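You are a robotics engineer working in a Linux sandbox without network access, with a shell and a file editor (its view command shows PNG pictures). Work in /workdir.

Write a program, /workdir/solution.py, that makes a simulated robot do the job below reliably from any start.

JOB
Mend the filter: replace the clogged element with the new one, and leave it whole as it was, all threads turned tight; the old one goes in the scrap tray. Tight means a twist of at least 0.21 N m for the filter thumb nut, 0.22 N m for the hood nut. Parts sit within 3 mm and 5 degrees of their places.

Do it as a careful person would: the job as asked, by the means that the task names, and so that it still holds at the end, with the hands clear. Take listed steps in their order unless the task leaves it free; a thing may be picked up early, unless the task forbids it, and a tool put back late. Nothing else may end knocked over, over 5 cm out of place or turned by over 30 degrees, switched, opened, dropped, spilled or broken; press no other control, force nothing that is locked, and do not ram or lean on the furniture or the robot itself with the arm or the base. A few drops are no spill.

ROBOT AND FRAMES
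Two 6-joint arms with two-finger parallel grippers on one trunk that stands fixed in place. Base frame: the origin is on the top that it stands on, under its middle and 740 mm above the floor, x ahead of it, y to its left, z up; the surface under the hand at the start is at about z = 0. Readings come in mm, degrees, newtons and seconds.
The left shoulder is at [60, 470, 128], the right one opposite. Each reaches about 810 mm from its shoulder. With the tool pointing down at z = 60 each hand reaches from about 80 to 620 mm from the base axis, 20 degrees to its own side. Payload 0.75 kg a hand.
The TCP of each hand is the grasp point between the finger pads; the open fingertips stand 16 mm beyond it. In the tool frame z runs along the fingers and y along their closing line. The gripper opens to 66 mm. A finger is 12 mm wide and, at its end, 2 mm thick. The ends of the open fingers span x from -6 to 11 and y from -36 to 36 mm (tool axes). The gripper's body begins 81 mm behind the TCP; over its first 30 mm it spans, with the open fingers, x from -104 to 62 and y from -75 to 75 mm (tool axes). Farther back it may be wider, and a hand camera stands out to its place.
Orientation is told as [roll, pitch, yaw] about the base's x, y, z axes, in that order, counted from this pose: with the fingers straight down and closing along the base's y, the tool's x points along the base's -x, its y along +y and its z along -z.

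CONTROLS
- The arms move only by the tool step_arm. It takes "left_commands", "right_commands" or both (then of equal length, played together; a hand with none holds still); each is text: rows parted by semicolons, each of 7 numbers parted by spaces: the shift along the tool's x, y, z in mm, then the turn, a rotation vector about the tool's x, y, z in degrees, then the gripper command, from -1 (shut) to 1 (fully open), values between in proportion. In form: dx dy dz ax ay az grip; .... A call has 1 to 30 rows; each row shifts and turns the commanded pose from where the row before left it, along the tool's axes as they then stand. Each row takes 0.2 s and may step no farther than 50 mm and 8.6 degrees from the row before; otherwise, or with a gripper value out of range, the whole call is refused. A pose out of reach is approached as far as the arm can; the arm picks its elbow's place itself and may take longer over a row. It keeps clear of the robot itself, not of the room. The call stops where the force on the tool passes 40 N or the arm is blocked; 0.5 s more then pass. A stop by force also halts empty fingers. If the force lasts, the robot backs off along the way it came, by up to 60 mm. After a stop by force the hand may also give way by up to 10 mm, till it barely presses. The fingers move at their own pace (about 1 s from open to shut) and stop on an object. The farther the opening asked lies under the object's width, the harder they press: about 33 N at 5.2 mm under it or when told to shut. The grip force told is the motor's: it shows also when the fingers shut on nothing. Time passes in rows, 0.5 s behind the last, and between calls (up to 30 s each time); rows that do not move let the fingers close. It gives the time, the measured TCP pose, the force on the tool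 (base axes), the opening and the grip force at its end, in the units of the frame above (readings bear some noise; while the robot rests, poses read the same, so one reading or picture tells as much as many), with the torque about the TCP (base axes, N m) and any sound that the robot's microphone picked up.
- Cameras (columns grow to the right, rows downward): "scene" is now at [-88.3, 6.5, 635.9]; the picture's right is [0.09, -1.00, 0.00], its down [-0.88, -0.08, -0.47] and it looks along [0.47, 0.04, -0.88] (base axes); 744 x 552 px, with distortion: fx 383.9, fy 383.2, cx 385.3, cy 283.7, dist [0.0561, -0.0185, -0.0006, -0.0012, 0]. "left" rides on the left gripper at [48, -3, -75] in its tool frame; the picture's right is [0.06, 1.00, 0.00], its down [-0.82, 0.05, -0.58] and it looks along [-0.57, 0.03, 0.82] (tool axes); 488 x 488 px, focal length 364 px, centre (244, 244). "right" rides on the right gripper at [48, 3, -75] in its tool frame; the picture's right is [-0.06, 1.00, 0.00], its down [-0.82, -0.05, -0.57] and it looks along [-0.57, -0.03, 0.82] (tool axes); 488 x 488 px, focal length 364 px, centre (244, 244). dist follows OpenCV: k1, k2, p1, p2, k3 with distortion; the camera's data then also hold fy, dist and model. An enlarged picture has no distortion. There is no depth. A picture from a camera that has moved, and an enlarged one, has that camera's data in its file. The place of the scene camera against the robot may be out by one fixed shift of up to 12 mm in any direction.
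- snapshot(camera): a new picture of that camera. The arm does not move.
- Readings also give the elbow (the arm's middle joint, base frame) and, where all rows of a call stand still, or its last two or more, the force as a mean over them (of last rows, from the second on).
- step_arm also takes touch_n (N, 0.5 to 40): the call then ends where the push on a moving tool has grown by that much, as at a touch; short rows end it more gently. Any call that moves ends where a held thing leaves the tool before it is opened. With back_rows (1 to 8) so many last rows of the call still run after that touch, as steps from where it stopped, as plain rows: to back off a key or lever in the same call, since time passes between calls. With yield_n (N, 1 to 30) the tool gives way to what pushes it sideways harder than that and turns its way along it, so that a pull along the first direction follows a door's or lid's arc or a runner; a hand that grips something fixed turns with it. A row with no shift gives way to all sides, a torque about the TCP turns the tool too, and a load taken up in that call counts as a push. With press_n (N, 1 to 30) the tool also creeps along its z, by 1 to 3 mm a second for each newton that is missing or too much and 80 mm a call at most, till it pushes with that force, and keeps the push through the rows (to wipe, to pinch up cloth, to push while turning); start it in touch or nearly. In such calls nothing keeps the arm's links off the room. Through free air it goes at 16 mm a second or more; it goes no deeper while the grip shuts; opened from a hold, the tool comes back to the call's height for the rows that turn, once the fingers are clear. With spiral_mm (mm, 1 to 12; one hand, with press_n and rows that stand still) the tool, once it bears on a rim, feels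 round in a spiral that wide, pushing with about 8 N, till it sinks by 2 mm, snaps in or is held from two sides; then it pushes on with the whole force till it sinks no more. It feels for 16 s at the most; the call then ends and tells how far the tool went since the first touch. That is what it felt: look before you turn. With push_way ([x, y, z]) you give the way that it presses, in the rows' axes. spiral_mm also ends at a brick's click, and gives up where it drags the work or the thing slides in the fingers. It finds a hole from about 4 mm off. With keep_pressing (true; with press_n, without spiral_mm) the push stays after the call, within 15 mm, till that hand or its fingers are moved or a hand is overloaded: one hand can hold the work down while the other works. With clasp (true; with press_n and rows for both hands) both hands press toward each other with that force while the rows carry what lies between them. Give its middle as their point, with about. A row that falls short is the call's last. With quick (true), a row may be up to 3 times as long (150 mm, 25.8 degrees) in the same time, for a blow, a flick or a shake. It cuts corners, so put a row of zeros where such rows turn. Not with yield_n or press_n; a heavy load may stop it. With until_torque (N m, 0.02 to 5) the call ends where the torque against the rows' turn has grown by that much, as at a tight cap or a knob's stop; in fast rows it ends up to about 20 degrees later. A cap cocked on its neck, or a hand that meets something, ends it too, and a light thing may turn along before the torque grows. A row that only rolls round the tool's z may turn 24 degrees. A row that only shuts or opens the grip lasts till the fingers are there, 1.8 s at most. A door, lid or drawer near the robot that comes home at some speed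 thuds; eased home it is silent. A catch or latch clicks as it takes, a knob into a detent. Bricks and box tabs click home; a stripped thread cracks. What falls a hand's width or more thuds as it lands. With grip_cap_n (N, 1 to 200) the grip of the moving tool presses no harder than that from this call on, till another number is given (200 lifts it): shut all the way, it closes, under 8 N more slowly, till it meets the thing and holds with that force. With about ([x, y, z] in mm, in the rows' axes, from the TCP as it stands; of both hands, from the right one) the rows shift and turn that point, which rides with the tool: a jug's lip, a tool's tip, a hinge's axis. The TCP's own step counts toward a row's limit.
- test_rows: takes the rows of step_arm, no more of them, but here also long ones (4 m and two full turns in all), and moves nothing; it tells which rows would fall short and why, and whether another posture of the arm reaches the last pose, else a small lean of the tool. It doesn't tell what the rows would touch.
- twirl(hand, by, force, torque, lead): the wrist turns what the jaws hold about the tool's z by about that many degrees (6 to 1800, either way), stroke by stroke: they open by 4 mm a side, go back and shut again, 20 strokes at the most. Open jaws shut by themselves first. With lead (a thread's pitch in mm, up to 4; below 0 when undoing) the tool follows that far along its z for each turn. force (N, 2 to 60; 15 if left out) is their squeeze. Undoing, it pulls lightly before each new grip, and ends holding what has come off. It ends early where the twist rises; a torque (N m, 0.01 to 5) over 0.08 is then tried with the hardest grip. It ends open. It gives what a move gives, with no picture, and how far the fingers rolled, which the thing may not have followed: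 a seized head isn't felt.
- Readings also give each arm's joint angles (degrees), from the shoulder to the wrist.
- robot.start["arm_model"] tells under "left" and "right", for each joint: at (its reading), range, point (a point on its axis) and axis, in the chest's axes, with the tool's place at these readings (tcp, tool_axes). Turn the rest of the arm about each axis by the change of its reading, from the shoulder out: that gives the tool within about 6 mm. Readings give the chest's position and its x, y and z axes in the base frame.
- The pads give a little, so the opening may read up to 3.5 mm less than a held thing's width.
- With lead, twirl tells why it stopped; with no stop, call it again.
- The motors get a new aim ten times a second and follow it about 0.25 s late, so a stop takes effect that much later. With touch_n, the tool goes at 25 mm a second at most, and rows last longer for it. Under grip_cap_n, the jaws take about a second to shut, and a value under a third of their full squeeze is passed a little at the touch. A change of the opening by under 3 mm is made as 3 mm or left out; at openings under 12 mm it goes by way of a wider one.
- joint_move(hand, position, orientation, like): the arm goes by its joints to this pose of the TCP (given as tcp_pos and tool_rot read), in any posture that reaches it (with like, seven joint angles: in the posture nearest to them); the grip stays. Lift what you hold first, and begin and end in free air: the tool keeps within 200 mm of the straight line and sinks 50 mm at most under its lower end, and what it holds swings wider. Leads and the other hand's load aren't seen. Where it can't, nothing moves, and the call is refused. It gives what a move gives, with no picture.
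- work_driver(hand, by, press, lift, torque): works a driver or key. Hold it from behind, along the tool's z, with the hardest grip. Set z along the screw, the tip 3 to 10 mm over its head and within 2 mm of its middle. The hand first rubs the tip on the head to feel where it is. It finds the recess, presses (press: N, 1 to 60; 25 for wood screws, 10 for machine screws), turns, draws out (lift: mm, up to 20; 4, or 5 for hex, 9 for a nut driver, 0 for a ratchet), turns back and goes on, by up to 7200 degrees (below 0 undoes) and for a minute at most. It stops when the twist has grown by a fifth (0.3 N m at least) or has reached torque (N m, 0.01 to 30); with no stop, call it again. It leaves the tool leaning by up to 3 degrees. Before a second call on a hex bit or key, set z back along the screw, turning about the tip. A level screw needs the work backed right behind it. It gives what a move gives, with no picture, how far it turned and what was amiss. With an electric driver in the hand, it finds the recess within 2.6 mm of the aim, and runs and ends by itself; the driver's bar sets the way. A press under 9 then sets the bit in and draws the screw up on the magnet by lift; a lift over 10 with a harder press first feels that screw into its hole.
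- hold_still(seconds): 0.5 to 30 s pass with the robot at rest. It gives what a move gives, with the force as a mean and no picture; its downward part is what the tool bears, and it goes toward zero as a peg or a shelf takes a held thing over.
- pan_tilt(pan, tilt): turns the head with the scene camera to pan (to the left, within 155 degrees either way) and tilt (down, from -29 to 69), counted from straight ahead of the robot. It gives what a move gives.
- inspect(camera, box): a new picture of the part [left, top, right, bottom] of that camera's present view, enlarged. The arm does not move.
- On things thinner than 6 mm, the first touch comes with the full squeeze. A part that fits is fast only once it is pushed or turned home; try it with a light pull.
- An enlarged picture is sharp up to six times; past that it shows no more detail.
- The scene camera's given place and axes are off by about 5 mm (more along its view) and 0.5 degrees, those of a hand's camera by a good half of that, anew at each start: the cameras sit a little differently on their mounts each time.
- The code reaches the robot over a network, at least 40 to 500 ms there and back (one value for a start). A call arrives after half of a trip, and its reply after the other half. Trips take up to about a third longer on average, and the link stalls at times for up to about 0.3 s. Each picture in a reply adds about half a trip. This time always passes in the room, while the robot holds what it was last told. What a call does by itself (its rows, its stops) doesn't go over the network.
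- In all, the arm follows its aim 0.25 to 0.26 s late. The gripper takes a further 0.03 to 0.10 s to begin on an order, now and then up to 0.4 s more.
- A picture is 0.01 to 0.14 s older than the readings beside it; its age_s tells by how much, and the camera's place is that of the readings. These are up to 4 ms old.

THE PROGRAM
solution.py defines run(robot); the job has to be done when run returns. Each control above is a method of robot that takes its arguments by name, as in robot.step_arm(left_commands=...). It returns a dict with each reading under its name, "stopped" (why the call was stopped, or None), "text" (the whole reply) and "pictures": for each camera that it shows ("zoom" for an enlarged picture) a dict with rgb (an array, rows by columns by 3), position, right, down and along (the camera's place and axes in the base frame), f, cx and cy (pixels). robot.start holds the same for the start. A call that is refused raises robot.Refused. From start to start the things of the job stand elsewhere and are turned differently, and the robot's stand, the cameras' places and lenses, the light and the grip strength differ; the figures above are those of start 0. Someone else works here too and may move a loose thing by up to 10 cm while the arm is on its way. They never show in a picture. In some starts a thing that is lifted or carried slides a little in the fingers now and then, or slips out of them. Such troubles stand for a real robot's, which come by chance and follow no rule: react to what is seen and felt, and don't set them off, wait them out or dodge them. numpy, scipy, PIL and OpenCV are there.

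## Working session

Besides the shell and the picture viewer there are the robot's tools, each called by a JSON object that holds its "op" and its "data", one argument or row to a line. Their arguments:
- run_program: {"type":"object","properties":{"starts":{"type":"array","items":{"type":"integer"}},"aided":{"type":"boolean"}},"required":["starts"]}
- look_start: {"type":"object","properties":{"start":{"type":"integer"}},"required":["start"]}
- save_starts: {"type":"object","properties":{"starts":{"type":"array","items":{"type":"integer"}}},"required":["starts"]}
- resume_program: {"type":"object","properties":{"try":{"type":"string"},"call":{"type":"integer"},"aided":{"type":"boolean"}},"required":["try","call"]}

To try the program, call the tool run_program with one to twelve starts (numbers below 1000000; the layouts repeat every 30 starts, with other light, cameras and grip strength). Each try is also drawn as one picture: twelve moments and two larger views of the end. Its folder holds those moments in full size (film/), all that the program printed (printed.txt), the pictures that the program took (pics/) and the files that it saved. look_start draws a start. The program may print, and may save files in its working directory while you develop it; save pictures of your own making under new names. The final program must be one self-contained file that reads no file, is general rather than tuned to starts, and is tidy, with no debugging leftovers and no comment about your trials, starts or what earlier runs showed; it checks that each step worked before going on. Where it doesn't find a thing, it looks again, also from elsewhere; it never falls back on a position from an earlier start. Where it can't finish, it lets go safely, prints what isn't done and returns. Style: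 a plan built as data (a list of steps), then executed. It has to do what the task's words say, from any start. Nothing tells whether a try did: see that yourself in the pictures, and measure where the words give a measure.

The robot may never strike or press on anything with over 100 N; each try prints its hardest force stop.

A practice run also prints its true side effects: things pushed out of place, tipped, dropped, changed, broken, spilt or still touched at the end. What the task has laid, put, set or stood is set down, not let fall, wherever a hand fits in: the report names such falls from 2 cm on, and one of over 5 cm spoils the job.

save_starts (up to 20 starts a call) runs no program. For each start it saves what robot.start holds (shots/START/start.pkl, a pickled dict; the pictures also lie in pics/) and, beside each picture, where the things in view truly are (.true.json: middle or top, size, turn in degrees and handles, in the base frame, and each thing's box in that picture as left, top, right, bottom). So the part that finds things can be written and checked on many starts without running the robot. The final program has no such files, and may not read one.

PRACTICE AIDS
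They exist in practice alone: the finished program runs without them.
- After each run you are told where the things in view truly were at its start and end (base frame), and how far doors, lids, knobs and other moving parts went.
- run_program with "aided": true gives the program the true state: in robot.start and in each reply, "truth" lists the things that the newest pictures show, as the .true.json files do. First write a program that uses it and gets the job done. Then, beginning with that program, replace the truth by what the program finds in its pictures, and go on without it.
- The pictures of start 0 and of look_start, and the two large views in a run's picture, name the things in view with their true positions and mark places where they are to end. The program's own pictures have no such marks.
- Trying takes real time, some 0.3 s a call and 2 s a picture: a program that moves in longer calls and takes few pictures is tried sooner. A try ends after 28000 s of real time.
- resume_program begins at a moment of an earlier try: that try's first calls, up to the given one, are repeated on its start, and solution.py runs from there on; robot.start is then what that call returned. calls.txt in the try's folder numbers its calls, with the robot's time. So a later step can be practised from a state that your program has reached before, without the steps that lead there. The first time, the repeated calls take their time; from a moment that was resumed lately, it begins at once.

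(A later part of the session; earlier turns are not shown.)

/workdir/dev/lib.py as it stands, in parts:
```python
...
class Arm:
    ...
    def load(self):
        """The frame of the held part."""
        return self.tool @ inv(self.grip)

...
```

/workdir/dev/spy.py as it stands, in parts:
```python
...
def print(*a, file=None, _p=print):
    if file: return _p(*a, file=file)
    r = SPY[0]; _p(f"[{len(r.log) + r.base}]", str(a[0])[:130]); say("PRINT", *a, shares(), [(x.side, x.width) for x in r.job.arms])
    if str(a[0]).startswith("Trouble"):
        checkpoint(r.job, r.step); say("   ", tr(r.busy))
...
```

{"op": "run_program", "data": {
  "starts": [0,1,2,3,4,5,6,7,8,9,10,11],
  "aided": true
}}

```text
start 0: the program ran to its end; ended at 1272 s after 612 calls; force stops 1, the hardest at 40 N; side effects: none; picture: runs/057_start0/film.png
truly, at the start (base frame, mm): new element middle [269.0, -170.0, 23.0], turned -55.0 degrees; baffle disc middle [270.0, 0.0, 78.0], turned -90.0 degrees; charcoal cartridge middle [270.0, 0.0, 92.0], turned -90.0 degrees; filter hood middle [270.0, 0.0, 85.0], turned -90.0 degrees; hood nut middle [270.0, 0.0, 160.0], turned -90.0 degrees; clogged element middle [270.0, 0.0, 51.0], turned -90.0 degrees; scrap tray top [167.0, 188.0, 4.0], turned -63.0 degrees; scrap tray middle [167.0, 188.0, 15.0], turned -63.0 degrees; filter leaflet middle [611.0, -2.0, 133.0], turned -93.0 degrees
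truly, at the end (base frame, mm): new element middle [269.0, -170.0, 23.0], turned -55.0 degrees; baffle disc middle [276.0, 327.0, 5.0], turned -53.0 degrees; charcoal cartridge middle [366.0, 267.0, 10.0], turned -53.0 degrees; clamp disc middle [275.0, 232.0, 5.0], turned 35.0 degrees; filter hood middle [468.0, -577.0, 65.0], turned -169.0 degrees; filter thumb nut middle [380.0, 178.0, 7.0], turned -27.0 degrees; hood nut middle [306.0, 161.0, 10.0], turned 100.0 degrees; clogged element middle [166.0, 183.0, 27.0], turned -18.0 degrees; scrap tray top [169.0, 186.0, 4.0], turned -63.0 degrees; scrap tray middle [169.0, 186.0, 15.0], turned -63.0 degrees
[123] Trouble: dropped hood nut.
[196] Trouble: dropped filter hood.
[328] Trouble: dropped filter thumb nut.
[394] Trouble: dropped clamp disc.
[457] Trouble: dropped charcoal cartridge.
[521] Trouble: the left arm was stopped (stopped in row 1 (left hand): the force on the tool passed its limit at 40 N (the readings are 
[612] The filter is mended.

start 1: the program ran to its end; ended at 1072 s after 514 calls; force stops 0; side effects: none; picture: runs/057_start1/film.png
truly, at the start (base frame, mm): new element middle [296.0, -308.0, 23.0], turned -168.0 degrees; baffle disc middle [270.0, -150.0, 78.0], turned -90.0 degrees; charcoal cartridge middle [270.0, -150.0, 92.0], turned -90.0 degrees; filter hood middle [270.0, -150.0, 85.0], turned -90.0 degrees; hood nut middle [270.0, -150.0, 160.0], turned -90.0 degrees; clogged element middle [270.0, -150.0, 51.0], turned -90.0 degrees; scrap tray top [180.0, 65.0, 4.0], turned -116.0 degrees; filter leaflet middle [516.0, -135.0, 133.0], turned -108.0 degrees
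truly, at the end (base frame, mm): new element middle [296.0, -308.0, 23.0], turned -168.0 degrees; baffle disc middle [410.0, -420.0, 5.0], turned 145.0 degrees; charcoal cartridge middle [305.0, -403.0, 10.0], turned 176.0 degrees; clamp disc middle [81.0, -226.0, 5.0], turned -57.0 degrees; filter hood middle [424.0, -600.0, 65.0], turned -156.0 degrees; filter thumb nut middle [127.0, -77.0, 7.0], turned -81.0 degrees; hood nut middle [126.0, -152.0, 10.0], turned 78.0 degrees; clogged element middle [182.0, 64.0, 27.0], turned -77.0 degrees; scrap tray top [181.0, 66.0, 4.0], turned -116.0 degrees; scrap tray middle [181.0, 66.0, 15.0], turned -116.0 degrees; filter leaflet middle [516.0, -135.0, 133.0], turned -108.0 degrees
[128] Trouble: dropped filter hood.
[152] Trouble: the right arm was stopped (stopped in row 9 (right hand): the held thing left the tool; the commanded pose is now the mea
[272] Trouble: dropped filter thumb nut.
[309] Trouble: the filter thumb nut is not properly held.
[463] Trouble: dropped clogged element.
[514] The filter is mended.

start 2: the program ran to its end; ended at 1190 s after 622 calls; force stops 1, the hardest at 41 N; side effects: none; picture: runs/057_start2/film.png
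truly, at the start (base frame, mm): new element middle [376.0, 14.0, 23.0], turned -8.0 degrees; baffle disc middle [270.0, -50.0, 78.0], turned -90.0 degrees; charcoal cartridge middle [270.0, -50.0, 92.0], turned -90.0 degrees; filter hood middle [270.0, -50.0, 85.0], turned -90.0 degrees; hood nut middle [270.0, -50.0, 160.0], turned -90.0 degrees; clogged element middle [270.0, -50.0, 51.0], turned -90.0 degrees; scrap tray top [147.0, 75.0, 4.0], turned -90.0 degrees; scrap tray middle [147.0, 75.0, 15.0], turned -90.0 degrees; filter leaflet middle [615.0, -62.0, 133.0], turned -97.0 degrees
truly, at the end (base frame, mm): new element middle [376.0, 14.0, 23.0], turned -8.0 degrees; baffle disc middle [294.0, -298.0, 5.0], turned -129.0 degrees; charcoal cartridge middle [114.0, -175.0, 10.0], turned -73.0 degrees; clamp disc middle [234.0, -222.0, 5.0], turned -91.0 degrees; filter hood middle [455.0, -601.0, 65.0], turned -178.0 degrees; filter thumb nut middle [131.0, -86.0, 7.0], turned -39.0 degrees; hood nut middle [323.0, -207.0, 10.0], turned 66.0 degrees; clogged element middle [147.0, 76.0, 27.0], turned -72.0 degrees; scrap tray top [147.0, 76.0, 4.0], turned -90.0 degrees; scrap tray middle [147.0, 76.0, 15.0], turned -90.0 degrees
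[128] Trouble: dropped filter hood.
[251] Trouble: dropped filter thumb nut.
[326] Trouble: dropped clamp disc.
[396] Trouble: the right arm was stopped (stopped in row 1 (right hand): the force on the tool passed its limit at 41 N (the readings ar
[478] Trouble: dropped baffle disc.
[554] Trouble: dropped clogged element.
[622] The filter is mended.

start 3: the program ran to its end; ended at 1116 s after 622 calls; force stops 3, the hardest at 53 N; side effects: none; picture: runs/057_start3/film.png
truly, at the start (base frame, mm): new element middle [164.0, -207.0, 23.0], turned 103.0 degrees; baffle disc middle [220.0, 0.0, 78.0], turned -90.0 degrees; charcoal cartridge middle [220.0, 0.0, 92.0], turned -90.0 degrees; filter hood middle [220.0, 0.0, 85.0], turned -90.0 degrees; hood nut middle [220.0, 0.0, 160.0], turned -90.0 degrees; clogged element middle [220.0, 0.0, 51.0], turned -90.0 degrees; scrap tray top [227.0, 161.0, 4.0], turned -92.0 degrees; filter leaflet middle [441.0, -137.0, 133.0], turned -102.0 degrees; scrap tray middle [227.0, 161.0, 15.0], turned -92.0 degrees
truly, at the end (base frame, mm): new element middle [164.0, -207.0, 23.0], turned 103.0 degrees; baffle disc middle [267.0, -596.0, 5.0], turned 162.0 degrees; charcoal cartridge middle [204.0, -293.0, 10.0], turned -86.0 degrees; clamp disc middle [327.0, -426.0, 5.0], turned 127.0 degrees; filter hood middle [432.0, -578.0, 65.0], turned 179.0 degrees; filter thumb nut middle [233.0, -160.0, 7.0], turned 7.0 degrees; hood nut middle [82.0, -174.0, 10.0], turned -2.0 degrees; clogged element middle [222.0, 156.0, 27.0], turned -53.0 degrees; scrap tray top [228.0, 160.0, 4.0], turned -92.0 degrees; scrap tray middle [228.0, 160.0, 15.0], turned -92.0 degrees; filter leaflet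 middle [441.0, -137.0, 133.0], turned -102.0 degrees
[112] Trouble: dropped hood nut.
[142] Trouble: the hood nut is not properly held.
[210] Trouble: dropped filter hood.
[375] Trouble: the right arm was stopped (stopped in row 1 (right hand): the force on the tool passed its limit at 43 N (the readings ar
[405] Trouble: the right arm was stopped (stopped in row 17 (right hand): the held thing left the tool; the commanded pose is now the me
[503] Trouble: the right arm was stopped (stopped in row 1 (right hand): the force on the tool passed its limit at 41 N (the readings ar
[572] Trouble: the left arm was stopped (stopped in row 1 (left hand): the force on the tool passed its limit at 53 N (the readings are 
[622] The filter is mended.

start 4: the program ran to its end; ended at 1196 s after 704 calls; force stops 2, the hardest at 41 N; side effects: none; picture: runs/057_start4/film.png
truly, at the start (base frame, mm): new element middle [357.0, -164.0, 23.0], turned -147.0 degrees; baffle disc middle [270.0, -50.0, 78.0], turned -90.0 degrees; charcoal cartridge middle [270.0, -50.0, 92.0], turned -90.0 degrees; filter hood middle [270.0, -50.0, 85.0], turned -90.0 degrees; hood nut middle [270.0, -50.0, 160.0], turned -90.0 degrees; clogged element middle [270.0, -50.0, 51.0], turned -90.0 degrees; scrap tray top [141.0, 169.0, 4.0], turned -117.0 degrees; scrap tray middle [141.0, 169.0, 15.0], turned -117.0 degrees; filter leaflet middle [571.0, -181.0, 133.0], turned -100.0 degrees
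truly, at the end (base frame, mm): new element middle [357.0, -164.0, 23.0], turned -147.0 degrees; baffle disc middle [330.0, -265.0, 5.0], turned -67.0 degrees; charcoal cartridge middle [180.0, -233.0, 10.0], turned -93.0 degrees; clamp disc middle [120.0, -158.0, 5.0], turned -75.0 degrees; filter hood middle [462.0, -601.0, 65.0], turned -172.0 degrees; filter thumb nut middle [269.0, -205.0, 7.0], turned -142.0 degrees; hood nut middle [120.0, -68.0, 10.0], turned -37.0 degrees; clogged element middle [142.0, 169.0, 27.0], turned -141.0 degrees; scrap tray top [141.0, 167.0, 4.0], turned -117.0 degrees; scrap tray middle [141.0, 167.0, 15.0], turned -117.0 degrees
[102] Trouble: dropped hood nut.
[132] Trouble: the hood nut is not properly held.
[194] Trouble: dropped filter hood.
[309] Trouble: dropped filter thumb nut.
[352] Trouble: the filter thumb nut is not properly held.
[461] Trouble: the right arm was stopped (stopped in row 1 (right hand): the force on the tool passed its limit at 41 N (the readings ar
[531] Trouble: the right arm was stopped (stopped in row 1 (right hand): the force on the tool passed its limit at 40 N (the readings ar
[570] Trouble: the right arm was stopped (stopped in row 11 (right hand): the held thing left the tool; the commanded pose is now the me
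[644] Trouble: dropped clogged element.
[704] The filter is mended.

start 5: the program ran to its end; ended at 1134 s after 644 calls; force stops 1, the hardest at 43 N; side effects: none; picture: runs/057_start5/film.png
truly, at the start (base frame, mm): new element middle [261.0, -258.0, 23.0], turned 143.0 degrees; baffle disc middle [270.0, -50.0, 78.0], turned -90.0 degrees; charcoal cartridge middle [270.0, -50.0, 92.0], turned -90.0 degrees; filter hood middle [270.0, -50.0, 85.0], turned -90.0 degrees; hood nut middle [270.0, -50.0, 160.0], turned -90.0 degrees; clogged element middle [270.0, -50.0, 51.0], turned -90.0 degrees; scrap tray top [257.0, 208.0, 4.0], turned -73.0 degrees; scrap tray middle [257.0, 208.0, 15.0], turned -73.0 degrees; filter leaflet middle [589.0, 25.0, 133.0], turned -78.0 degrees
truly, at the end (base frame, mm): new element middle [261.0, -258.0, 23.0], turned 143.0 degrees; baffle disc middle [417.0, -274.0, 5.0], turned -124.0 degrees; charcoal cartridge middle [161.0, -242.0, 10.0], turned -113.0 degrees; clamp disc middle [342.0, -212.0, 5.0], turned -110.0 degrees; filter hood middle [463.0, -603.0, 65.0], turned -172.0 degrees; filter thumb nut middle [129.0, -155.0, 7.0], turned -80.0 degrees; hood nut middle [116.0, -76.0, 10.0], turned -24.0 degrees; clogged element middle [252.0, 205.0, 27.0], turned -28.0 degrees; scrap tray top [258.0, 207.0, 4.0], turned -73.0 degrees; scrap tray middle [258.0, 207.0, 15.0], turned -73.0 degrees; filter leaflet middle [589.0, 25.0, 133.0], turned -78.0 degrees
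[103] Trouble: dropped hood nut.
[130] Trouble: the hood nut is not properly held.
[190] Trouble: dropped filter hood.
[313] Trouble: dropped filter thumb nut.
[355] Trouble: the filter thumb nut is not properly held.
[424] Trouble: the right arm was stopped (stopped in row 1 (right hand): the force on the tool passed its limit at 43 N (the readings ar
[496] Trouble: dropped charcoal cartridge.
[590] Trouble: dropped clogged element.
[644] The filter is mended.

start 6: the program ran to its end; ended at 258 s after 105 calls; force stops 0; side effects: mist knob is still touched; picture: runs/057_start6/film.png
truly, at the start (base frame, mm): new element middle [130.0, -123.0, 23.0], turned -63.0 degrees; baffle disc middle [220.0, 0.0, 78.0], turned -90.0 degrees; charcoal cartridge middle [220.0, 0.0, 92.0], turned -90.0 degrees; filter hood middle [220.0, 0.0, 85.0], turned -90.0 degrees; hood nut middle [220.0, 0.0, 160.0], turned -90.0 degrees; clogged element middle [220.0, 0.0, 51.0], turned -90.0 degrees; scrap tray top [291.0, 161.0, 4.0], turned -80.0 degrees; scrap tray middle [291.0, 161.0, 15.0], turned -80.0 degrees; filter leaflet middle [565.0, 94.0, 133.0], turned -74.0 degrees
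truly, at the end (base frame, mm): new element middle [130.0, -123.0, 23.0], turned -63.0 degrees; baffle disc middle [220.0, 0.0, 78.0], turned -90.0 degrees; charcoal cartridge middle [220.0, 0.0, 92.0], turned -90.0 degrees; filter hood middle [220.0, 0.0, 85.0], turned -90.0 degrees; hood nut middle [221.0, 0.0, 181.0], turned -124.0 degrees; clogged element middle [220.0, 0.0, 51.0], turned -90.0 degrees; scrap tray top [291.0, 161.0, 4.0], turned -80.0 degrees; scrap tray middle [291.0, 161.0, 15.0], turned -80.0 degrees; filter leaflet middle [565.0, 94.0, 133.0], turned -74.0 degrees
[105] CRASH ValueError('high - low < 0')

start 7: the program ran to its end; ended at 194 s after 98 calls; force stops 0; side effects: mist knob is still touched; picture: runs/057_start7/film.png
truly, at the start (base frame, mm): new element middle [123.0, -226.0, 23.0], turned -30.0 degrees; baffle disc middle [170.0, -50.0, 78.0], turned -90.0 degrees; charcoal cartridge middle [170.0, -50.0, 92.0], turned -90.0 degrees; filter hood middle [170.0, -50.0, 85.0], turned -90.0 degrees; hood nut middle [170.0, -50.0, 160.0], turned -90.0 degrees; clogged element middle [170.0, -50.0, 51.0], turned -90.0 degrees; scrap tray top [274.0, 130.0, 4.0], turned -84.0 degrees; filter leaflet middle [494.0, 13.0, 133.0], turned -99.0 degrees
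truly, at the end (base frame, mm): new element middle [123.0, -226.0, 23.0], turned -30.0 degrees; baffle disc middle [170.0, -50.0, 78.0], turned -90.0 degrees; charcoal cartridge middle [170.0, -50.0, 92.0], turned -90.0 degrees; filter hood middle [170.0, -50.0, 85.0], turned -90.0 degrees; hood nut middle [170.0, -50.0, 180.0], turned -124.0 degrees; clogged element middle [170.0, -50.0, 51.0], turned -90.0 degrees; scrap tray top [274.0, 130.0, 4.0], turned -84.0 degrees; scrap tray middle [274.0, 130.0, 15.0], turned -84.0 degrees; filter leaflet middle [494.0, 13.0, 133.0], turned -99.0 degrees
[98] CRASH ValueError('high - low < 0')

start 8: the program ran to its end; ended at 1208 s after 631 calls; force stops 3, the hardest at 46 N; side effects: none; picture: runs/057_start8/film.png
truly, at the start (base frame, mm): new element middle [475.0, -133.0, 23.0], turned 46.0 degrees; baffle disc middle [270.0, -50.0, 78.0], turned -90.0 degrees; charcoal cartridge middle [270.0, -50.0, 92.0], turned -90.0 degrees; filter hood middle [270.0, -50.0, 85.0], turned -90.0 degrees; hood nut middle [270.0, -50.0, 160.0], turned -90.0 degrees; clogged element middle [270.0, -50.0, 51.0], turned -90.0 degrees; scrap tray top [285.0, 178.0, 4.0], turned -87.0 degrees; scrap tray middle [285.0, 178.0, 15.0], turned -87.0 degrees; filter leaflet middle [656.0, -38.0, 133.0], turned -90.0 degrees
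truly, at the end (base frame, mm): new element middle [475.0, -133.0, 23.0], turned 46.0 degrees; baffle disc middle [176.0, -224.0, 5.0], turned -91.0 degrees; charcoal cartridge middle [356.0, -226.0, 10.0], turned -113.0 degrees; clamp disc middle [117.0, -150.0, 5.0], turned -74.0 degrees; filter hood middle [462.0, -599.0, 65.0], turned -170.0 degrees; filter thumb nut middle [132.0, -61.0, 7.0], turned -112.0 degrees; hood nut middle [268.0, -208.0, 10.0], turned 73.0 degrees; clogged element middle [280.0, 176.0, 27.0], turned -43.0 degrees; scrap tray top [287.0, 176.0, 4.0], turned -87.0 degrees; scrap tray middle [287.0, 176.0, 15.0], turned -87.0 degrees; filter leaflet middle [656.0, -38.0, 133.0], turned -90.0 degrees
[134] Trouble: dropped filter hood.
[272] Trouble: dropped filter thumb nut.
[310] Trouble: the filter thumb nut is not properly held.
[374] Trouble: dropped clamp disc.
[435] Trouble: dropped charcoal cartridge.
[505] Trouble: the right arm was stopped (stopped in row 1 (right hand): the force on the tool passed its limit at 46 N (the readings ar
[573] Trouble: the left arm was stopped (stopped in row 1 (left hand): the force on the tool passed its limit at 45 N (the readings are 
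[631] The filter is mended.

start 9: the program ran to its end; ended at 885 s after 466 calls; force stops 0; side effects: none; picture: runs/057_start9/film.png
truly, at the start (base frame, mm): new element middle [121.0, -171.0, 23.0], turned 83.0 degrees; baffle disc middle [220.0, 0.0, 78.0], turned -90.0 degrees; charcoal cartridge middle [220.0, 0.0, 92.0], turned -90.0 degrees; filter hood middle [220.0, 0.0, 85.0], turned -90.0 degrees; hood nut middle [220.0, 0.0, 160.0], turned -90.0 degrees; clogged element middle [220.0, 0.0, 51.0], turned -90.0 degrees; scrap tray top [240.0, 219.0, 4.0], turned -88.0 degrees; filter leaflet middle [476.0, -93.0, 133.0], turned -84.0 degrees; scrap tray middle [240.0, 219.0, 15.0], turned -88.0 degrees
truly, at the end (base frame, mm): new element middle [121.0, -171.0, 23.0], turned 83.0 degrees; baffle disc middle [294.0, -419.0, 5.0], turned -149.0 degrees; charcoal cartridge middle [279.0, -313.0, 10.0], turned -129.0 degrees; clamp disc middle [203.0, -256.0, 5.0], turned -104.0 degrees; filter hood middle [449.0, 574.0, 65.0], turned -2.0 degrees; filter thumb nut middle [281.0, -224.0, 7.0], turned -37.0 degrees; hood nut middle [220.0, -163.0, 10.0], turned 78.0 degrees; clogged element middle [238.0, 214.0, 27.0], turned -23.0 degrees; scrap tray top [243.0, 217.0, 4.0], turned -88.0 degrees; scrap tray middle [243.0, 217.0, 15.0], turned -88.0 degrees; filter leaflet middle [476.0, -93.0, 133.0], turned -84.0 degrees
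[141] Trouble: dropped filter hood.
[261] Trouble: dropped filter thumb nut.
[328] Trouble: dropped clamp disc.
[466] The filter is mended.

start 10: the program ran to its end; ended at 844 s after 469 calls; force stops 1, the hardest at 45 N; side effects: none; picture: runs/057_start10/film.png
truly, at the start (base frame, mm): new element middle [296.0, -173.0, 23.0], turned 78.0 degrees; baffle disc middle [270.0, -50.0, 78.0], turned -90.0 degrees; charcoal cartridge middle [270.0, -50.0, 92.0], turned -90.0 degrees; filter hood middle [270.0, -50.0, 85.0], turned -90.0 degrees; hood nut middle [270.0, -50.0, 160.0], turned -90.0 degrees; clogged element middle [270.0, -50.0, 51.0], turned -90.0 degrees; scrap tray top [336.0, 160.0, 4.0], turned -99.0 degrees; scrap tray middle [336.0, 160.0, 15.0], turned -99.0 degrees
truly, at the end (base frame, mm): new element middle [296.0, -173.0, 23.0], turned 78.0 degrees; baffle disc middle [293.0, -274.0, 5.0], turned -113.0 degrees; charcoal cartridge middle [396.0, -212.0, 10.0], turned -141.0 degrees; clamp disc middle [124.0, -172.0, 5.0], turned -77.0 degrees; filter hood middle [478.0, -603.0, 65.0], turned -175.0 degrees; filter thumb nut middle [214.0, -216.0, 7.0], turned -73.0 degrees; hood nut middle [124.0, -81.0, 10.0], turned 100.0 degrees; clogged element middle [334.0, 158.0, 27.0], turned -44.0 degrees; scrap tray top [337.0, 160.0, 4.0], turned -99.0 degrees; scrap tray middle [337.0, 160.0, 15.0], turned -99.0 degrees; filter leaflet middle [606.0, 64.0, 133.0], turned -108.0 degrees
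[135] Trouble: dropped filter hood.
[255] Trouble: dropped filter thumb nut.
[382] Trouble: the right arm was stopped (stopped in row 1 (right hand): the force on the tool passed its limit at 45 N (the readings ar
[469] The filter is mended.

start 11: the program ran to its end; ended at 1033 s after 563 calls; force stops 2, the hardest at 47 N; side effects: none; picture: runs/057_start11/film.png
truly, at the start (base frame, mm): new element middle [104.0, -137.0, 23.0], turned 62.0 degrees; baffle disc middle [270.0, -50.0, 78.0], turned -90.0 degrees; charcoal cartridge middle [270.0, -50.0, 92.0], turned -90.0 degrees; filter hood middle [270.0, -50.0, 85.0], turned -90.0 degrees; hood nut middle [270.0, -50.0, 160.0], turned -90.0 degrees; clogged element middle [270.0, -50.0, 51.0], turned -90.0 degrees; scrap tray top [329.0, 183.0, 4.0], turned -59.0 degrees; scrap tray middle [329.0, 183.0, 15.0], turned -59.0 degrees; filter leaflet middle [542.0, -157.0, 133.0], turned -88.0 degrees
truly, at the end (base frame, mm): new element middle [104.0, -137.0, 23.0], turned 62.0 degrees; baffle disc middle [284.0, -361.0, 5.0], turned -127.0 degrees; charcoal cartridge middle [223.0, -287.0, 10.0], turned -106.0 degrees; clamp disc middle [328.0, -273.0, 5.0], turned -142.0 degrees; filter hood middle [465.0, -602.0, 65.0], turned -170.0 degrees; filter thumb nut middle [178.0, -211.0, 7.0], turned -57.0 degrees; hood nut middle [269.0, -210.0, 10.0], turned 16.0 degrees; clogged element middle [321.0, 180.0, 27.0], turned -42.0 degrees; scrap tray top [330.0, 181.0, 4.0], turned -59.0 degrees; scrap tray middle [330.0, 181.0, 15.0], turned -59.0 degrees; filter leaflet middle [542.0, -157.0, 133.0], turned -88.0 degrees
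[101] Trouble: dropped hood nut.
[163] Trouble: dropped filter hood.
[276] Trouble: dropped filter thumb nut.
[373] Trouble: dropped charcoal cartridge.
[436] Trouble: the right arm was stopped (stopped in row 1 (right hand): the force on the tool passed its limit at 47 N (the readings ar
[505] Trouble: the left arm was stopped (stopped in row 1 (left hand): the force on the tool passed its limit at 42 N (the readings are 
[563] The filter is mended.
```

```bash
cd /workdir/runs; grep -h -E "DROP|LANDED|aloft|stopped:" 057_start{0,1,2,3,4,5,8,9,10,11}/log.txt | cut -c1-170 | awk '/DROP/{printf "%s -> ", $0; next} {print}' | cut -c1-200 | head -150
```

```text
[123] DROP hood nut from 169 -> [133] LANDED hood nut true [270.0, 0.0] z156.0 tilt 0 yaw -123.0 | seen [] [157] 
[196] DROP filter hood from 102 -> [207] LANDED filter hood true [256.0, -4.0] z26.0 tilt 20 yaw -88.0 | seen [] [] COCKED
[210]   aloft right 35 [257.6  -1.8  99. ] tilt 19 true [256.0, -4.0] z26.0 tilt 20 yaw -88.0
[228]   aloft [0.78, 0.86] [252.9  -0.  103.3] tilt 20 true [256.0, -4.0] z26.0 tilt 20 yaw -88.0
[328] DROP filter thumb nut from 155 -> [344] LANDED filter thumb nut true [270.0, 0.0] z119.0 tilt 0 yaw 158.0 | seen [] [119] 
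[394] DROP clamp disc from 168 -> [411] LANDED clamp disc true [270.0, 0.0] z102.0 tilt 0 yaw -92.0 | seen [] [102] 
[457] DROP charcoal cartridge from 143 -> [476] LANDED charcoal cartridge true [271.0, 0.0] z82.0 tilt 0 yaw -87.0 | seen [] [82] 
[521]     stopped: stopped in row 1 (left hand): the force on the tool passed its limit at 40 N (the readings are from after the stop); the commanded pose is now the meas
[542] LANDED baffle disc true [269.0, 0.0] z73.0 tilt 0 yaw -91.0 | seen [] [73] 
[128] DROP filter hood from 113 -> [139] LANDED filter hood true [281.0, -142.0] z24.0 tilt 21 yaw -89.0 | seen [] [] COCKED
[141]   aloft right 20 [ 283.4 -141.6  100. ] tilt 21 true [281.0, -142.0] z24.0 tilt 21 yaw -89.0
[151]   aloft [0.82, 0.76] [ 280.7 -140.7  103.5] tilt 21 true [281.0, -142.0] z24.0 tilt 21 yaw -89.0
[152]     stopped: stopped in row 9 (right hand): the held thing left the tool; the commanded pose is now the measured one
[164] LANDED filter hood true [280.0, -140.0] z23.0 tilt 21 yaw -81.0 | seen [] [] COCKED
[166]   aloft right 20 [ 281.9 -140.    99.7] tilt 21 true [280.0, -140.0] z23.0 tilt 21 yaw -81.0
[174]   aloft [0.82, 0.72] [ 278.4 -140.8  102.5] tilt 21 true [280.0, -140.0] z23.0 tilt 21 yaw -81.0
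[272] DROP filter thumb nut from 151 -> [294] LANDED filter thumb nut true [270.0, -150.0] z119.0 tilt 0 yaw 166.0 | seen [] [119] 
[304]     stopped: stopped in row 9 (right hand): the held thing left the tool; the commanded pose is now the measured one
[329] LANDED filter thumb nut true [270.0, -150.0] z119.0 tilt 0 yaw 107.0 | seen [] [119] 
[463] DROP clogged element from 148 -> [485] LANDED clogged element true [271.0, -150.0] z28.0 tilt 0 yaw -97.0 | seen [] [29] 
[128] DROP filter hood from 158 -> [139] LANDED filter hood true [261.0, -39.0] z23.0 tilt 21 yaw -97.0 | seen [] [] COCKED
[142]   aloft right 20 [271.1 -41.  100.3] tilt 20 true [261.0, -39.0] z23.0 tilt 21 yaw -97.0
[153]   aloft [0.84, 0.73] [269.6 -42.2 102.5] tilt 21 true [261.0, -39.0] z23.0 tilt 21 yaw -97.0
[251] DROP filter thumb nut from 156 -> [276] LANDED filter thumb nut true [270.0, -50.0] z119.0 tilt 0 yaw -152.0 | seen [] [119] 
[326] DROP clamp disc from 153 -> [355] LANDED clamp disc true [269.0, -50.0] z102.0 tilt 0 yaw -83.0 | seen [] [102] 
[396]     stopped: stopped in row 1 (right hand): the force on the tool passed its limit at 41 N (the readings are from after the stop); the commanded pose is now the mea
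[431] LANDED charcoal cartridge true [270.0, -49.0] z82.0 tilt 0 yaw -87.0 | seen [] [82] 
[478] DROP baffle disc from 139 -> [510] LANDED baffle disc true [269.0, -50.0] z73.0 tilt 0 yaw -100.0 | seen [] [73] 
[554] DROP clogged element from 148 -> [586] LANDED clogged element true [269.0, -49.0] z28.0 tilt 0 yaw -90.0 | seen [] [28] 
[112] DROP hood nut from 169 -> [124] LANDED hood nut true [220.0, 0.0] z156.0 tilt 0 yaw -123.0 | seen [] [156] 
[136]     stopped: stopped in row 9 (right hand): the held thing left the tool; the commanded pose is now the measured one
[155] LANDED hood nut true [220.0, 0.0] z156.0 tilt 0 yaw 166.0 | seen [] [156] 
[210] DROP filter hood from 61 -> [222] LANDED filter hood true [220.0, 0.0] z20.0 tilt 0 yaw -92.0 | seen [] [20] 
[375]     stopped: stopped in row 1 (right hand): the force on the tool passed its limit at 43 N (the readings are from after the stop); the commanded pose is now the mea
[392] LANDED clamp disc true [220.0, 0.0] z102.0 tilt 0 yaw -91.0 | seen [] [103] 
[405]     stopped: stopped in row 17 (right hand): the held thing left the tool; the commanded pose is now the measured one
[425] LANDED clamp disc true [220.0, 0.0] z102.0 tilt 0 yaw -94.0 | seen [] [102] 
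[503]     stopped: stopped in row 1 (right hand): the force on the tool passed its limit at 41 N (the readings are from after the stop); the commanded pose is now the mea
[524] LANDED baffle disc true [219.0, 0.0] z73.0 tilt 0 yaw -94.0 | seen [] [73] 
[572]     stopped: stopped in row 1 (left hand): the force on the tool passed its limit at 53 N (the readings are from after the stop); the commanded pose is now the meas
[592] LANDED clogged element true [219.0, 0.0] z28.0 tilt 0 yaw -87.0 | seen [] [28] 
[102] DROP hood nut from 170 -> [113] LANDED hood nut true [270.0, -50.0] z156.0 tilt 0 yaw -128.0 | seen [] [157] 
[125]     stopped: stopped in row 9 (right hand): the held thing left the tool; the commanded pose is now the measured one
[143] LANDED hood nut true [270.0, -50.0] z155.0 tilt 0 yaw 152.0 | seen [] [156] 
[194] DROP filter hood from 91 -> [205] LANDED filter hood true [269.0, -50.0] z20.0 tilt 0 yaw -92.0 | seen [] [20] 
[309] DROP filter thumb nut from 150 -> [334] LANDED filter thumb nut true [270.0, -50.0] z119.0 tilt 0 yaw 135.0 | seen [] [119] 
[346]     stopped: stopped in row 8 (right hand): the held thing left the tool; the commanded pose is now the measured one
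[376] LANDED filter thumb nut true [270.0, -50.0] z119.0 tilt 0 yaw 85.0 | seen [] [119] 
[461]     stopped: stopped in row 1 (right hand): the force on the tool passed its limit at 41 N (the readings are from after the stop); the commanded pose is now the mea
[489] LANDED charcoal cartridge true [270.0, -50.0] z82.0 tilt 0 yaw -91.0 | seen [] [82] 
[531]     stopped: stopped in row 1 (right hand): the force on the tool passed its limit at 40 N (the readings are from after the stop); the commanded pose is now the mea
[560] LANDED baffle disc true [270.0, -50.0] z73.0 tilt 0 yaw -90.0 | seen [] [73] 
[570]     stopped: stopped in row 11 (right hand): the held thing left the tool; the commanded pose is now the measured one
[599] LANDED baffle disc true [270.0, -50.0] z73.0 tilt 0 yaw -90.0 | seen [] [74] 
[644] DROP clogged element from 122 -> [673] LANDED clogged element true [269.0, -50.0] z28.0 tilt 0 yaw -84.0 | seen [] [28] 
[103] DROP hood nut from 169 -> [114] LANDED hood nut true [270.0, -50.0] z156.0 tilt 0 yaw -123.0 | seen [] [156] 
[124]     stopped: stopped in row 10 (right hand): the held thing left the tool; the commanded pose is now the measured one
[141] LANDED hood nut true [270.0, -50.0] z156.0 tilt 0 yaw 164.0 | seen [] [156] 
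[190] DROP filter hood from 61 -> [201] LANDED filter hood true [269.0, -50.0] z20.0 tilt 0 yaw -91.0 | seen [] [20] 
[313] DROP filter thumb nut from 165 -> [334] LANDED filter thumb nut true [270.0, -50.0] z119.0 tilt 0 yaw 163.0 | seen [] [119] 
[348]     stopped: stopped in row 8 (right hand): the held thing left the tool; the commanded pose is now the measured one
[376] LANDED filter thumb nut true [270.0, -50.0] z119.0 tilt 0 yaw 116.0 | seen [] [119] 
[424]     stopped: stopped in row 1 (right hand): the force on the tool passed its limit at 43 N (the readings are from after the stop); the commanded pose is now the mea
[446] LANDED clamp disc true [269.0, -50.0] z102.0 tilt 0 yaw -89.0 | seen [] [102] 
[496] DROP charcoal cartridge from 137 -> [517] LANDED charcoal cartridge true [270.0, -51.0] z82.0 tilt 0 yaw -91.0 | seen [] [82] 
[590] DROP clogged element from 134 -> [613] LANDED clogged element true [270.0, -51.0] z28.0 tilt 0 yaw -93.0 | seen [] [29] 
[134] DROP filter hood from 63 -> [145] LANDED filter hood true [271.0, -50.0] z20.0 tilt 0 yaw -88.0 | seen [] [20] 
[272] DROP filter thumb nut from 165 -> [290] LANDED filter thumb nut true [270.0, -50.0] z119.0 tilt 0 yaw 167.0 | seen [] [119] 
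[305]     stopped: stopped in row 10 (right hand): the force on the tool passed its limit at 41 N (the readings are from after the stop); the commanded pose is now the me
[327] LANDED filter thumb nut true [270.0, -50.0] z119.0 tilt 0 yaw 105.0 | seen [] [119] 
[374] DROP clamp disc from 148 -> [395] LANDED clamp disc true [270.0, -50.0] z102.0 tilt 0 yaw -91.0 | seen [] [102] 
[435] DROP charcoal cartridge from 144 -> [457] LANDED charcoal cartridge true [270.0, -51.0] z82.0 tilt 0 yaw -89.0 | seen [] [82] 
[505]     stopped: stopped in row 1 (right hand): the force on the tool passed its limit at 46 N (the readings are from after the stop); the commanded pose is now the mea
[528] LANDED baffle disc true [271.0, -50.0] z73.0 tilt 0 yaw -90.0 | seen [] [74] 
[573]     stopped: stopped in row 1 (left hand): the force on the tool passed its limit at 45 N (the readings are from after the stop); the commanded pose is now the meas
[598] LANDED clogged element true [270.0, -50.0] z28.0 tilt 0 yaw -88.0 | seen [] [29] 
[141] DROP filter hood from 115 -> [152] LANDED filter hood true [220.0, 14.0] z28.0 tilt 21 yaw -89.0 | seen [] [] COCKED
[154]   aloft left 20 [231.3  11.9  99.5] tilt 22 true [220.0, 14.0] z28.0 tilt 21 yaw -89.0
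[164]   aloft [0.8, 0.74] [226.   11.4 102.9] tilt 20 true [220.0, 14.0] z28.0 tilt 21 yaw -89.0
[261] DROP filter thumb nut from 145 -> [276] LANDED filter thumb nut true [220.0, 0.0] z119.0 tilt 0 yaw 168.0 | seen [] [119] 
[328] DROP clamp disc from 155 -> [342] LANDED clamp disc true [220.0, 1.0] z102.0 tilt 0 yaw -86.0 | seen [] [102] 
[135] DROP filter hood from 63 -> [147] LANDED filter hood true [270.0, -51.0] z20.0 tilt 0 yaw -92.0 | seen [] [20] 
[255] DROP filter thumb nut from 144 -> [278] LANDED filter thumb nut true [270.0, -50.0] z119.0 tilt 0 yaw 140.0 | seen [] [119] 
[382]     stopped: stopped in row 1 (right hand): the force on the tool passed its limit at 45 N (the readings are from after the stop); the commanded pose is now the mea
[409] LANDED baffle disc true [270.0, -50.0] z73.0 tilt 0 yaw -91.0 | seen [] [74] 
[101] DROP hood nut from 169 -> [113] LANDED hood nut true [270.0, -50.0] z156.0 tilt 0 yaw -125.0 | seen [] [156] 
[163] DROP filter hood from 91 -> [175] LANDED filter hood true [270.0, -50.0] z20.0 tilt 0 yaw -90.0 | seen [] [20] 
[276] DROP filter thumb nut from 152 -> [296] LANDED filter thumb nut true [270.0, -50.0] z119.0 tilt 0 yaw 149.0 | seen [] [119] 
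[373] DROP charcoal cartridge from 162 -> [393] LANDED charcoal cartridge true [270.0, -51.0] z82.0 tilt 0 yaw -91.0 | seen [] [82] 
[436]     stopped: stopped in row 1 (right hand): the force on the tool passed its limit at 47 N (the readings are from after the stop); the commanded pose is now the mea
[459] LANDED baffle disc true [271.0, -50.0] z73.0 tilt 0 yaw -91.0 | seen [] [74] 
[505]     stopped: stopped in row 1 (left hand): the force on the tool passed its limit at 42 N (the readings are from after the stop); the commanded pose is now the meas
[531] LANDED clogged element true [270.0, -50.0] z28.0 tilt 0 yaw -88.0 | seen [] [28] 
```

```bash
cd /workdir/runs; python3 - <<'E'
import pickle
for f, a, b in (("057_start4",118,133),("057_start5",343,356),("057_start8",300,311),("057_start8",500,507),("057_start1",150,153)):
    L = pickle.load(open(f+"/log.pkl","rb")); print(f)
    for i in range(a,b+1):
        n,k,r = L[i-1]
        side = 'right' if 'right_commands' in k else 'left' if 'left_commands' in k else None
        if side:
            rows = k[side+'_commands'].split(';')
            print(i, len(rows), rows[-1][:62], '|', r[side+'_tcp_pos'], r[side+'_gripper_width'], r[side+'_ft_force'], (r['stopped'] or '')[:60])
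        else: print(i, n)
E
```

```text
057_start4
118 snapshot
119 7  0.0000 0.0000 0.0000 0.0000 0.0000 21.7857 1.0000 | [273.3, -45.7, 204.2] 65.9 [2.3, 5.1, 2.2] 
120 9  -0.0500 -0.0560 1.3023 -0.0244 0.0311 0.0193 1.0000 | [275.1, -48.8, 173.8] 65.9 [8.5, 18.0, 4.6] 
121 1 2.3477 -1.3389 -6.1724 -0.0377 0.4733 -0.1682 1.0000 | [274.4, -48.7, 175.9] 65.9 [0.6, -2.4, -7.7] 
122 1 1.4019 0.3688 -0.0053 -0.1058 0.4022 0.0002 1.0000 | [273.7, -48.3, 176.9] 65.9 [0.8, 2.0, -4.3] 
123 1 -2.1280 0.0455 9.7339 0.5955 -1.5463 0.1770 1.0000 | [274.0, -47.8, 176.5] 65.9 [5.1, 13.2, 4.6] 
124 3  0.0000 0.0000 0.0000 0.0000 0.0000 0.0000 -1.0000 | [274.5, -48.3, 176.2] 34.3 [3.2, 4.9, 0.5] 
125 21  0.0000 0.0000 0.0000 -0.0000 -0.0000 -15.2500 -1.0000 | [250.2, -40.6, 176.3] 0.0 [-2.1, -3.5, -2.5] stopped in row 9 (right hand): the held thing left the tool;
126 2  -0.0212 -0.0843 -1.9982 -0.0004 0.0003 0.0311 -1.0000 | [250.1, -40.8, 178.9] 0.0 [-3.8, -9.2, -6.8] 
127 2  -0.0143 -0.0533 -1.2969 -0.0005 0.0003 0.0204 -1.0000 | [249.8, -41.2, 180.0] 0.0 [-4.3, -8.8, -7.6] 
128 2  -0.0111 -0.0405 -0.9990 -0.0005 0.0003 0.0158 -1.0000 | [250.2, -40.7, 183.4] 0.0 [-3.2, -10.3, -7.0] 
129 2  -0.0131 -0.0510 -1.2593 -0.0007 0.0005 0.0200 -1.0000 | [250.0, -40.8, 185.5] 0.0 [-3.7, -10.4, -5.5] 
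130 2  -0.0050 -0.0174 -0.4408 -0.0003 0.0002 0.0070 -1.0000 | [250.0, -40.8, 186.7] 0.0 [-5.1, -10.3, -6.8] 
131 9  -0.8677 -0.7944 -0.0678 0.0627 -0.0989 0.0007 -1.0000 | [271.6, -44.5, 190.1] 0.0 [-7.8, -14.4, -3.9] 
132 1 -1.8142 -2.5755 0.1020 0.4176 -0.2868 0.1863 -1.0000 | [276.3, -45.9, 190.3] 0.0 [-4.5, -7.9, -1.1] 
133 hold_still
057_start5
343 1 -2.5827 -2.5013 -9.3020 -0.4700 1.4305 -0.0952 1.0000 | [273.2, -58.8, 134.9] 65.8 [10.2, 18.3, 2.6] 
344 1 2.2146 0.7651 -6.9358 -0.4534 0.3276 -0.1867 1.0000 | [272.8, -58.4, 139.0] 65.8 [-0.9, -1.8, -7.7] 
345 1 1.5155 0.2194 -0.2775 -0.1594 0.3870 -0.0468 1.0000 | [273.0, -57.7, 140.2] 65.8 [0.8, -0.8, -5.6] 
346 1 -2.9874 1.2697 9.8030 0.6697 -1.5601 0.2931 1.0000 | [273.7, -56.8, 141.0] 65.8 [2.0, 6.2, 0.3] 
347 3  0.0000 0.0000 0.0000 0.0000 0.0000 0.0000 -1.0000 | [272.8, -56.6, 141.3] 26.2 [0.0, 0.6, -0.2] 
348 21  0.0000 0.0000 0.0000 -0.0000 -0.0000 -15.2500 -1.0000 | [255.3, -50.0, 142.1] 0.0 [-3.1, -7.4, -4.3] stopped in row 8 (right hand): the held thing left the tool;
349 2  0.1518 -0.0274 -1.9941 0.0007 0.0008 -0.0110 -1.0000 | [254.8, -50.5, 143.7] 0.0 [-0.8, -1.8, -8.0] 
350 2  0.0752 -0.0126 -0.9970 0.0004 0.0004 -0.0055 -1.0000 | [255.0, -50.2, 145.8] 0.0 [-0.6, -1.6, -8.6] 
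351 2  0.0752 -0.0127 -0.9970 0.0004 0.0003 -0.0055 -1.0000 | [255.0, -50.0, 148.0] 0.0 [-0.7, -2.8, -7.8] 
352 2  0.0751 -0.0128 -0.9970 0.0004 0.0003 -0.0056 -1.0000 | [254.8, -50.5, 149.2] 0.0 [1.4, 1.1, -7.1] 
353 2  0.0751 -0.0129 -0.9970 0.0004 0.0003 -0.0056 -1.0000 | [254.7, -50.5, 150.7] 0.0 [0.0, -1.1, -7.5] 
354 13  -0.4544 -0.1794 -1.0862 -0.0021 -0.0554 -0.0045 -1.0000 | [274.8, -57.0, 187.6] 0.0 [-0.4, 0.3, -8.1] 
355 1 2.5822 1.0925 -2.9076 0.0051 0.0114 -0.3509 -1.0000 | [274.5, -57.7, 191.2] 0.0 [0.9, -0.3, -8.4] 
356 hold_still
057_start8
300 1 -2.4537 -1.4896 1.9861 0.3423 -0.6570 -0.0140 1.0000 | [267.7, -53.4, 139.6] 65.5 [0.6, 1.4, 2.1] 
301 1 2.1950 0.6368 -3.1486 -0.2403 0.4697 -0.0680 1.0000 | [267.0, -54.3, 139.4] 65.5 [-5.7, -11.3, -2.8] 
302 1 2.5134 0.9894 -1.4381 -0.3306 0.6370 -0.0410 1.0000 | [267.1, -52.7, 140.6] 65.5 [-4.5, -11.3, -3.4] 
303 1 -3.1192 -0.5471 -3.9215 0.0638 0.1387 0.1823 1.0000 | [267.2, -52.3, 141.4] 65.5 [3.9, 6.8, 2.0] 
304 3  0.0000 0.0000 0.0000 0.0000 0.0000 0.0000 -1.0000 | [267.3, -52.4, 141.4] 26.3 [7.4, 12.4, 6.6] 
305 21  0.0000 0.0000 0.0000 -0.0000 -0.0000 -15.2500 -1.0000 | [247.2, -52.1, 142.0] 0.0 [-0.6, 2.6, 1.6] stopped in row 10 (right hand): the force on the tool passed
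306 2  0.2351 0.0712 -1.9870 0.0003 0.0034 -0.0262 -1.0000 | [247.9, -52.3, 147.3] 0.0 [-0.2, 1.6, -7.2] 
307 2  0.2347 0.0704 -1.9869 0.0005 0.0031 -0.0264 -1.0000 | [248.2, -52.3, 151.4] 0.0 [0.2, 1.2, -8.1] 
308 2  0.2343 0.0695 -1.9867 0.0007 0.0029 -0.0266 -1.0000 | [248.2, -52.4, 155.7] 0.0 [0.4, 0.7, -6.9] 
309 11  -0.5831 -0.1069 -1.2894 -0.0245 -0.1055 -0.0158 -1.0000 | [268.5, -51.4, 196.4] 0.0 [-8.7, -14.4, -6.8] 
310 1 0.7575 -1.1367 3.9880 -0.0563 0.6473 0.2556 -1.0000 | [268.7, -52.5, 194.8] 0.0 [1.1, 3.6, 5.4] 
311 hold_still
057_start8
500 1 0.9016 0.0442 -5.7829 -0.0911 -0.8083 0.2141 1.0000 | [268.5, -50.4, 93.6] 65.9 [1.1, 1.8, -2.2] 
501 3  0.0000 0.0000 0.0000 0.0000 0.0000 0.0000 -1.0000 | [268.6, -50.5, 93.7] 52.9 [2.0, 4.4, 0.2] 
502 8  -0.0227 0.4312 -5.6137 -0.0128 0.0144 -0.0667 0.8455 | [268.8, -50.6, 126.9] 60.8 [0.6, 0.9, -7.2] 
503 hold_still
504 7  -0.0071 0.0736 -0.9983 -0.0019 0.0008 -0.0117 -1.0000 | [268.3, -49.8, 130.4] 7.6 [-7.0, -10.7, -29.8] 
505 1 0.2171 0.6823 -9.2619 -0.0207 0.4730 -0.1173 -1.0000 | [268.2, -49.5, 130.3] 7.6 [-2.1, -3.7, -1.1] stopped in row 1 (right hand): the force on the tool passed 
506 hold_still
507 6  0.0000 0.0000 0.0000 0.0000 0.0000 0.0000 -0.0424 | [269.4, -49.9, 130.6] 31.3 [3.7, 8.5, 0.0] 
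057_start1
150 1 3.1146 -1.7808 1.2028 0.0956 0.4457 -0.0008 1.0000 | [298.7, -127.9, 171.6] 66.1 [1.5, 1.4, -2.6] 
151 3  0.0000 0.0000 0.0000 0.0000 0.0000 0.0000 -1.0000 | [298.9, -128.1, 171.6] 27.0 [7.5, 8.3, 5.7] 
152 15  0.8546 0.4245 -0.9606 0.1903 -0.5722 -0.1321 -1.0000 | [281.9, -139.1, 184.9] 0.0 [-2.3, -1.9, -2.5] stopped in row 9 (right hand): the held thing left the tool;
153 hold_still
```

```bash
cd /workdir/runs; python3 - <<'E'
import pickle
for f, a, b in (("057_start4",114,126),("057_start4",45,50),("057_start5",347,348)):
    L = pickle.load(open(f+"/log.pkl","rb")); print(f)
    for i in range(a,b+1):
        n,k,r = L[i-1]
        side = 'right' if 'right_commands' in k else 'left' if 'left_commands' in k else None
        if side:
            rows = k[side+'_commands'].split(';')
            print(i, len(rows), rows[0][:62], '|', r[side+'_tcp_pos'], r[side+'_tool_rot'], r[side+'_joint angles'], r['clock'])
        else: print(i, n)
L = pickle.load(open("057_start4/log.pkl","rb")); print(L[124][2]['text'][:900])
E
```

```text
057_start4
114 27 -2.6275 1.5574 -0.4892 0.2851 -0.1716 0.1507 -0.2727 | [274.2, -45.9, 201.9] [-4.5, 0.6, 61.9] [65.1, 24.6, 0.0, 60.6, -4.4, 95.7, 2.7] 234.6
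115 3 0.0000 0.0000 0.0000 0.0000 0.0000 0.0000 1.0000 | [274.0, -44.7, 202.3] [-4.4, 0.5, 62.1] [65.1, 24.7, 0.0, 60.4, -4.4, 95.7, 2.5] 236.4
116 1 2.0102 -0.3033 -2.9455 0.0178 0.4951 0.0435 1.0000 | [273.6, -45.6, 204.7] [-4.4, 0.9, 62.1] [65.1, 24.9, 0.0, 59.6, -4.4, 96.6, 2.5] 237.1
117 1 1.8064 -1.5023 -4.2720 0.0255 -0.4212 0.1483 1.0000 | [273.5, -45.5, 204.7] [-4.4, 0.9, 62.1] [65.1, 24.9, 0.0, 59.6, -4.4, 96.6, 2.5] 237.9
118 snapshot
119 7 0.0000 0.0000 0.0000 0.0000 0.0000 21.7857 1.0000 | [273.3, -45.7, 204.2] [3.4, -2.9, -89.7] [65.1, 24.9, 0.0, 59.7, -4.3, 96.6, 154.2] 240.6
120 9 -2.3074 0.3256 -4.1817 -0.2039 0.5182 -0.5809 1.0000 | [275.1, -48.8, 173.8] [4.0, -2.6, -90.5] [64.9, 23.6, 0.0, 67.5, -4.7, 89.4, 155.4] 243.0
121 1 2.3477 -1.3389 -6.1724 -0.0377 0.4733 -0.1682 1.0000 | [274.4, -48.7, 175.9] [3.9, -2.6, -90.5] [65.0, 23.6, 0.0, 67.1, -4.6, 89.9, 155.4] 243.7
122 1 1.4019 0.3688 -0.0053 -0.1058 0.4022 0.0002 1.0000 | [273.7, -48.3, 176.9] [3.8, -2.4, -90.5] [65.0, 23.6, 0.0, 67.1, -4.4, 89.9, 155.4] 244.7
123 1 -2.1280 0.0455 9.7339 0.5955 -1.5463 0.1770 1.0000 | [274.0, -47.8, 176.5] [3.9, -2.2, -90.4] [65.0, 23.5, 0.0, 67.2, -4.4, 89.6, 155.3] 245.5
124 3 0.0000 0.0000 0.0000 0.0000 0.0000 0.0000 -1.0000 | [274.5, -48.3, 176.2] [3.8, -2.2, -90.5] [64.9, 23.5, 0.0, 67.2, -4.3, 89.6, 155.3] 247.2
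125 21 0.0382 0.7527 0.7541 -0.0030 0.1973 0.0132 -1.0000 | [250.2, -40.6, 176.3] [-2.4, -0.5, 28.7] [67.0, 23.4, 0.0, 67.4, -2.1, 90.4, 38.3] 250.0
126 2 -0.6028 0.8070 -3.3818 -0.2136 -0.2055 -0.0033 -1.0000 | [250.1, -40.8, 178.9] [-2.5, -0.4, 28.6] [67.0, 23.4, 0.0, 66.9, -2.1, 91.0, 38.4] 251.0
057_start4
45 3 0.0000 0.0000 0.0000 0.0000 0.0000 0.0000 -1.0000 | [274.4, -48.4, 168.8] [4.2, -2.4, -89.8] [65.1, 23.5, 0.0, 68.7, -4.8, 88.1, 154.9] 96.6
46 21 -0.1758 0.4549 0.6439 -0.1006 -0.0006 -0.0000 -1.0000 | [273.8, -47.8, 169.6] [4.3, 2.2, -145.3] [65.2, 23.4, 0.0, 68.7, -4.9, 88.1, -149.3] 101.3
47 2 0.9148 -0.9121 -5.4613 0.1840 0.3128 0.7466 -1.0000 | [273.9, -47.7, 169.6] [4.5, 1.9, -145.1] [65.2, 23.7, 0.0, 68.2, -4.9, 88.7, -149.6] 102.3
48 2 0.0427 0.0732 -0.9967 -0.0005 -0.0005 0.0149 -1.0000 | [273.9, -47.7, 169.6] [4.5, 1.9, -145.1] [65.2, 23.8, 0.0, 68.1, -4.9, 88.7, -149.6] 103.3
49 20 -1.0786 -0.1508 8.5534 -0.3189 -0.5012 -0.3530 -1.0000 | [273.7, -47.5, 170.1] [4.2, -2.6, -89.9] [65.2, 23.7, 0.0, 68.1, -4.9, 88.7, 155.1] 108.4
50 1 0.1770 -0.1639 -0.5200 -0.0741 0.0190 -0.3676 0.7576 | [273.7, -47.5, 170.1] [4.2, -2.6, -90.1] [65.2, 23.7, 0.0, 68.1, -4.9, 88.7, 155.3] 109.1
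057_start5
347 3 0.0000 0.0000 0.0000 0.0000 0.0000 0.0000 -1.0000 | [272.8, -56.6, 141.3] [-2.4, -1.2, -95.7] [62.0, 23.5, 0.0, 73.9, 1.8, 84.6, 157.5] 643.0
348 21 1.0472 -0.3598 -1.1119 -0.1001 0.2959 -0.1127 -1.0000 | [255.3, -50.0, 142.1] [-0.6, 4.2, -0.3] [63.5, 23.4, 0.0, 73.9, 3.6, 85.0, 63.4] 645.4
clock: 250.0
left_tcp_pos: [252.5, 528.2, 305.8]
left_tool_rot: [0.6, -0.7, 21.4]
left_ft_force: [2.5, 0.5, 4.3]
left_wrist_torque: [-0.13, 0.33, -0.02]
left_gripper_width: 65.9
left_gripper_force: 0.0
left_joint angles: [-16.2, -28.1, 0.0, 101.7, -0.6, 105.8, 4.9]
left_elbow: [-25.0, 445.0, 420.9]
right_tcp_pos: [250.2, -40.6, 176.3]
right_tool_rot: [-2.4, -0.5, 28.7]
right_ft_force: [-2.1, -3.5, -2.5]
right_wrist_torque: [0.34, -0.07, 0.03]
right_gripper_width: 0.0
right_gripper_force: 23.8
right_joint angles: [67.0, 23.4, 0.0, 67.4, -2.1, 90.4, 38.3]
right_elbow: [128.0, -309.8, 379.8]
right joints allow a turn about the tool's z of: [130.0, -210.0]
chest position: [-0.1, 0.0, 128.0]
chest axes: [[1.0, 0.0, 0.0], [0.0, 1.0, 0.0], [0.0, 0.0, 1.0]]
head pan, tilt: [0.0, 62.0]
stopped in row 9 (right hand): the held thing left the tool; the commanded pose is now the measured one
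```

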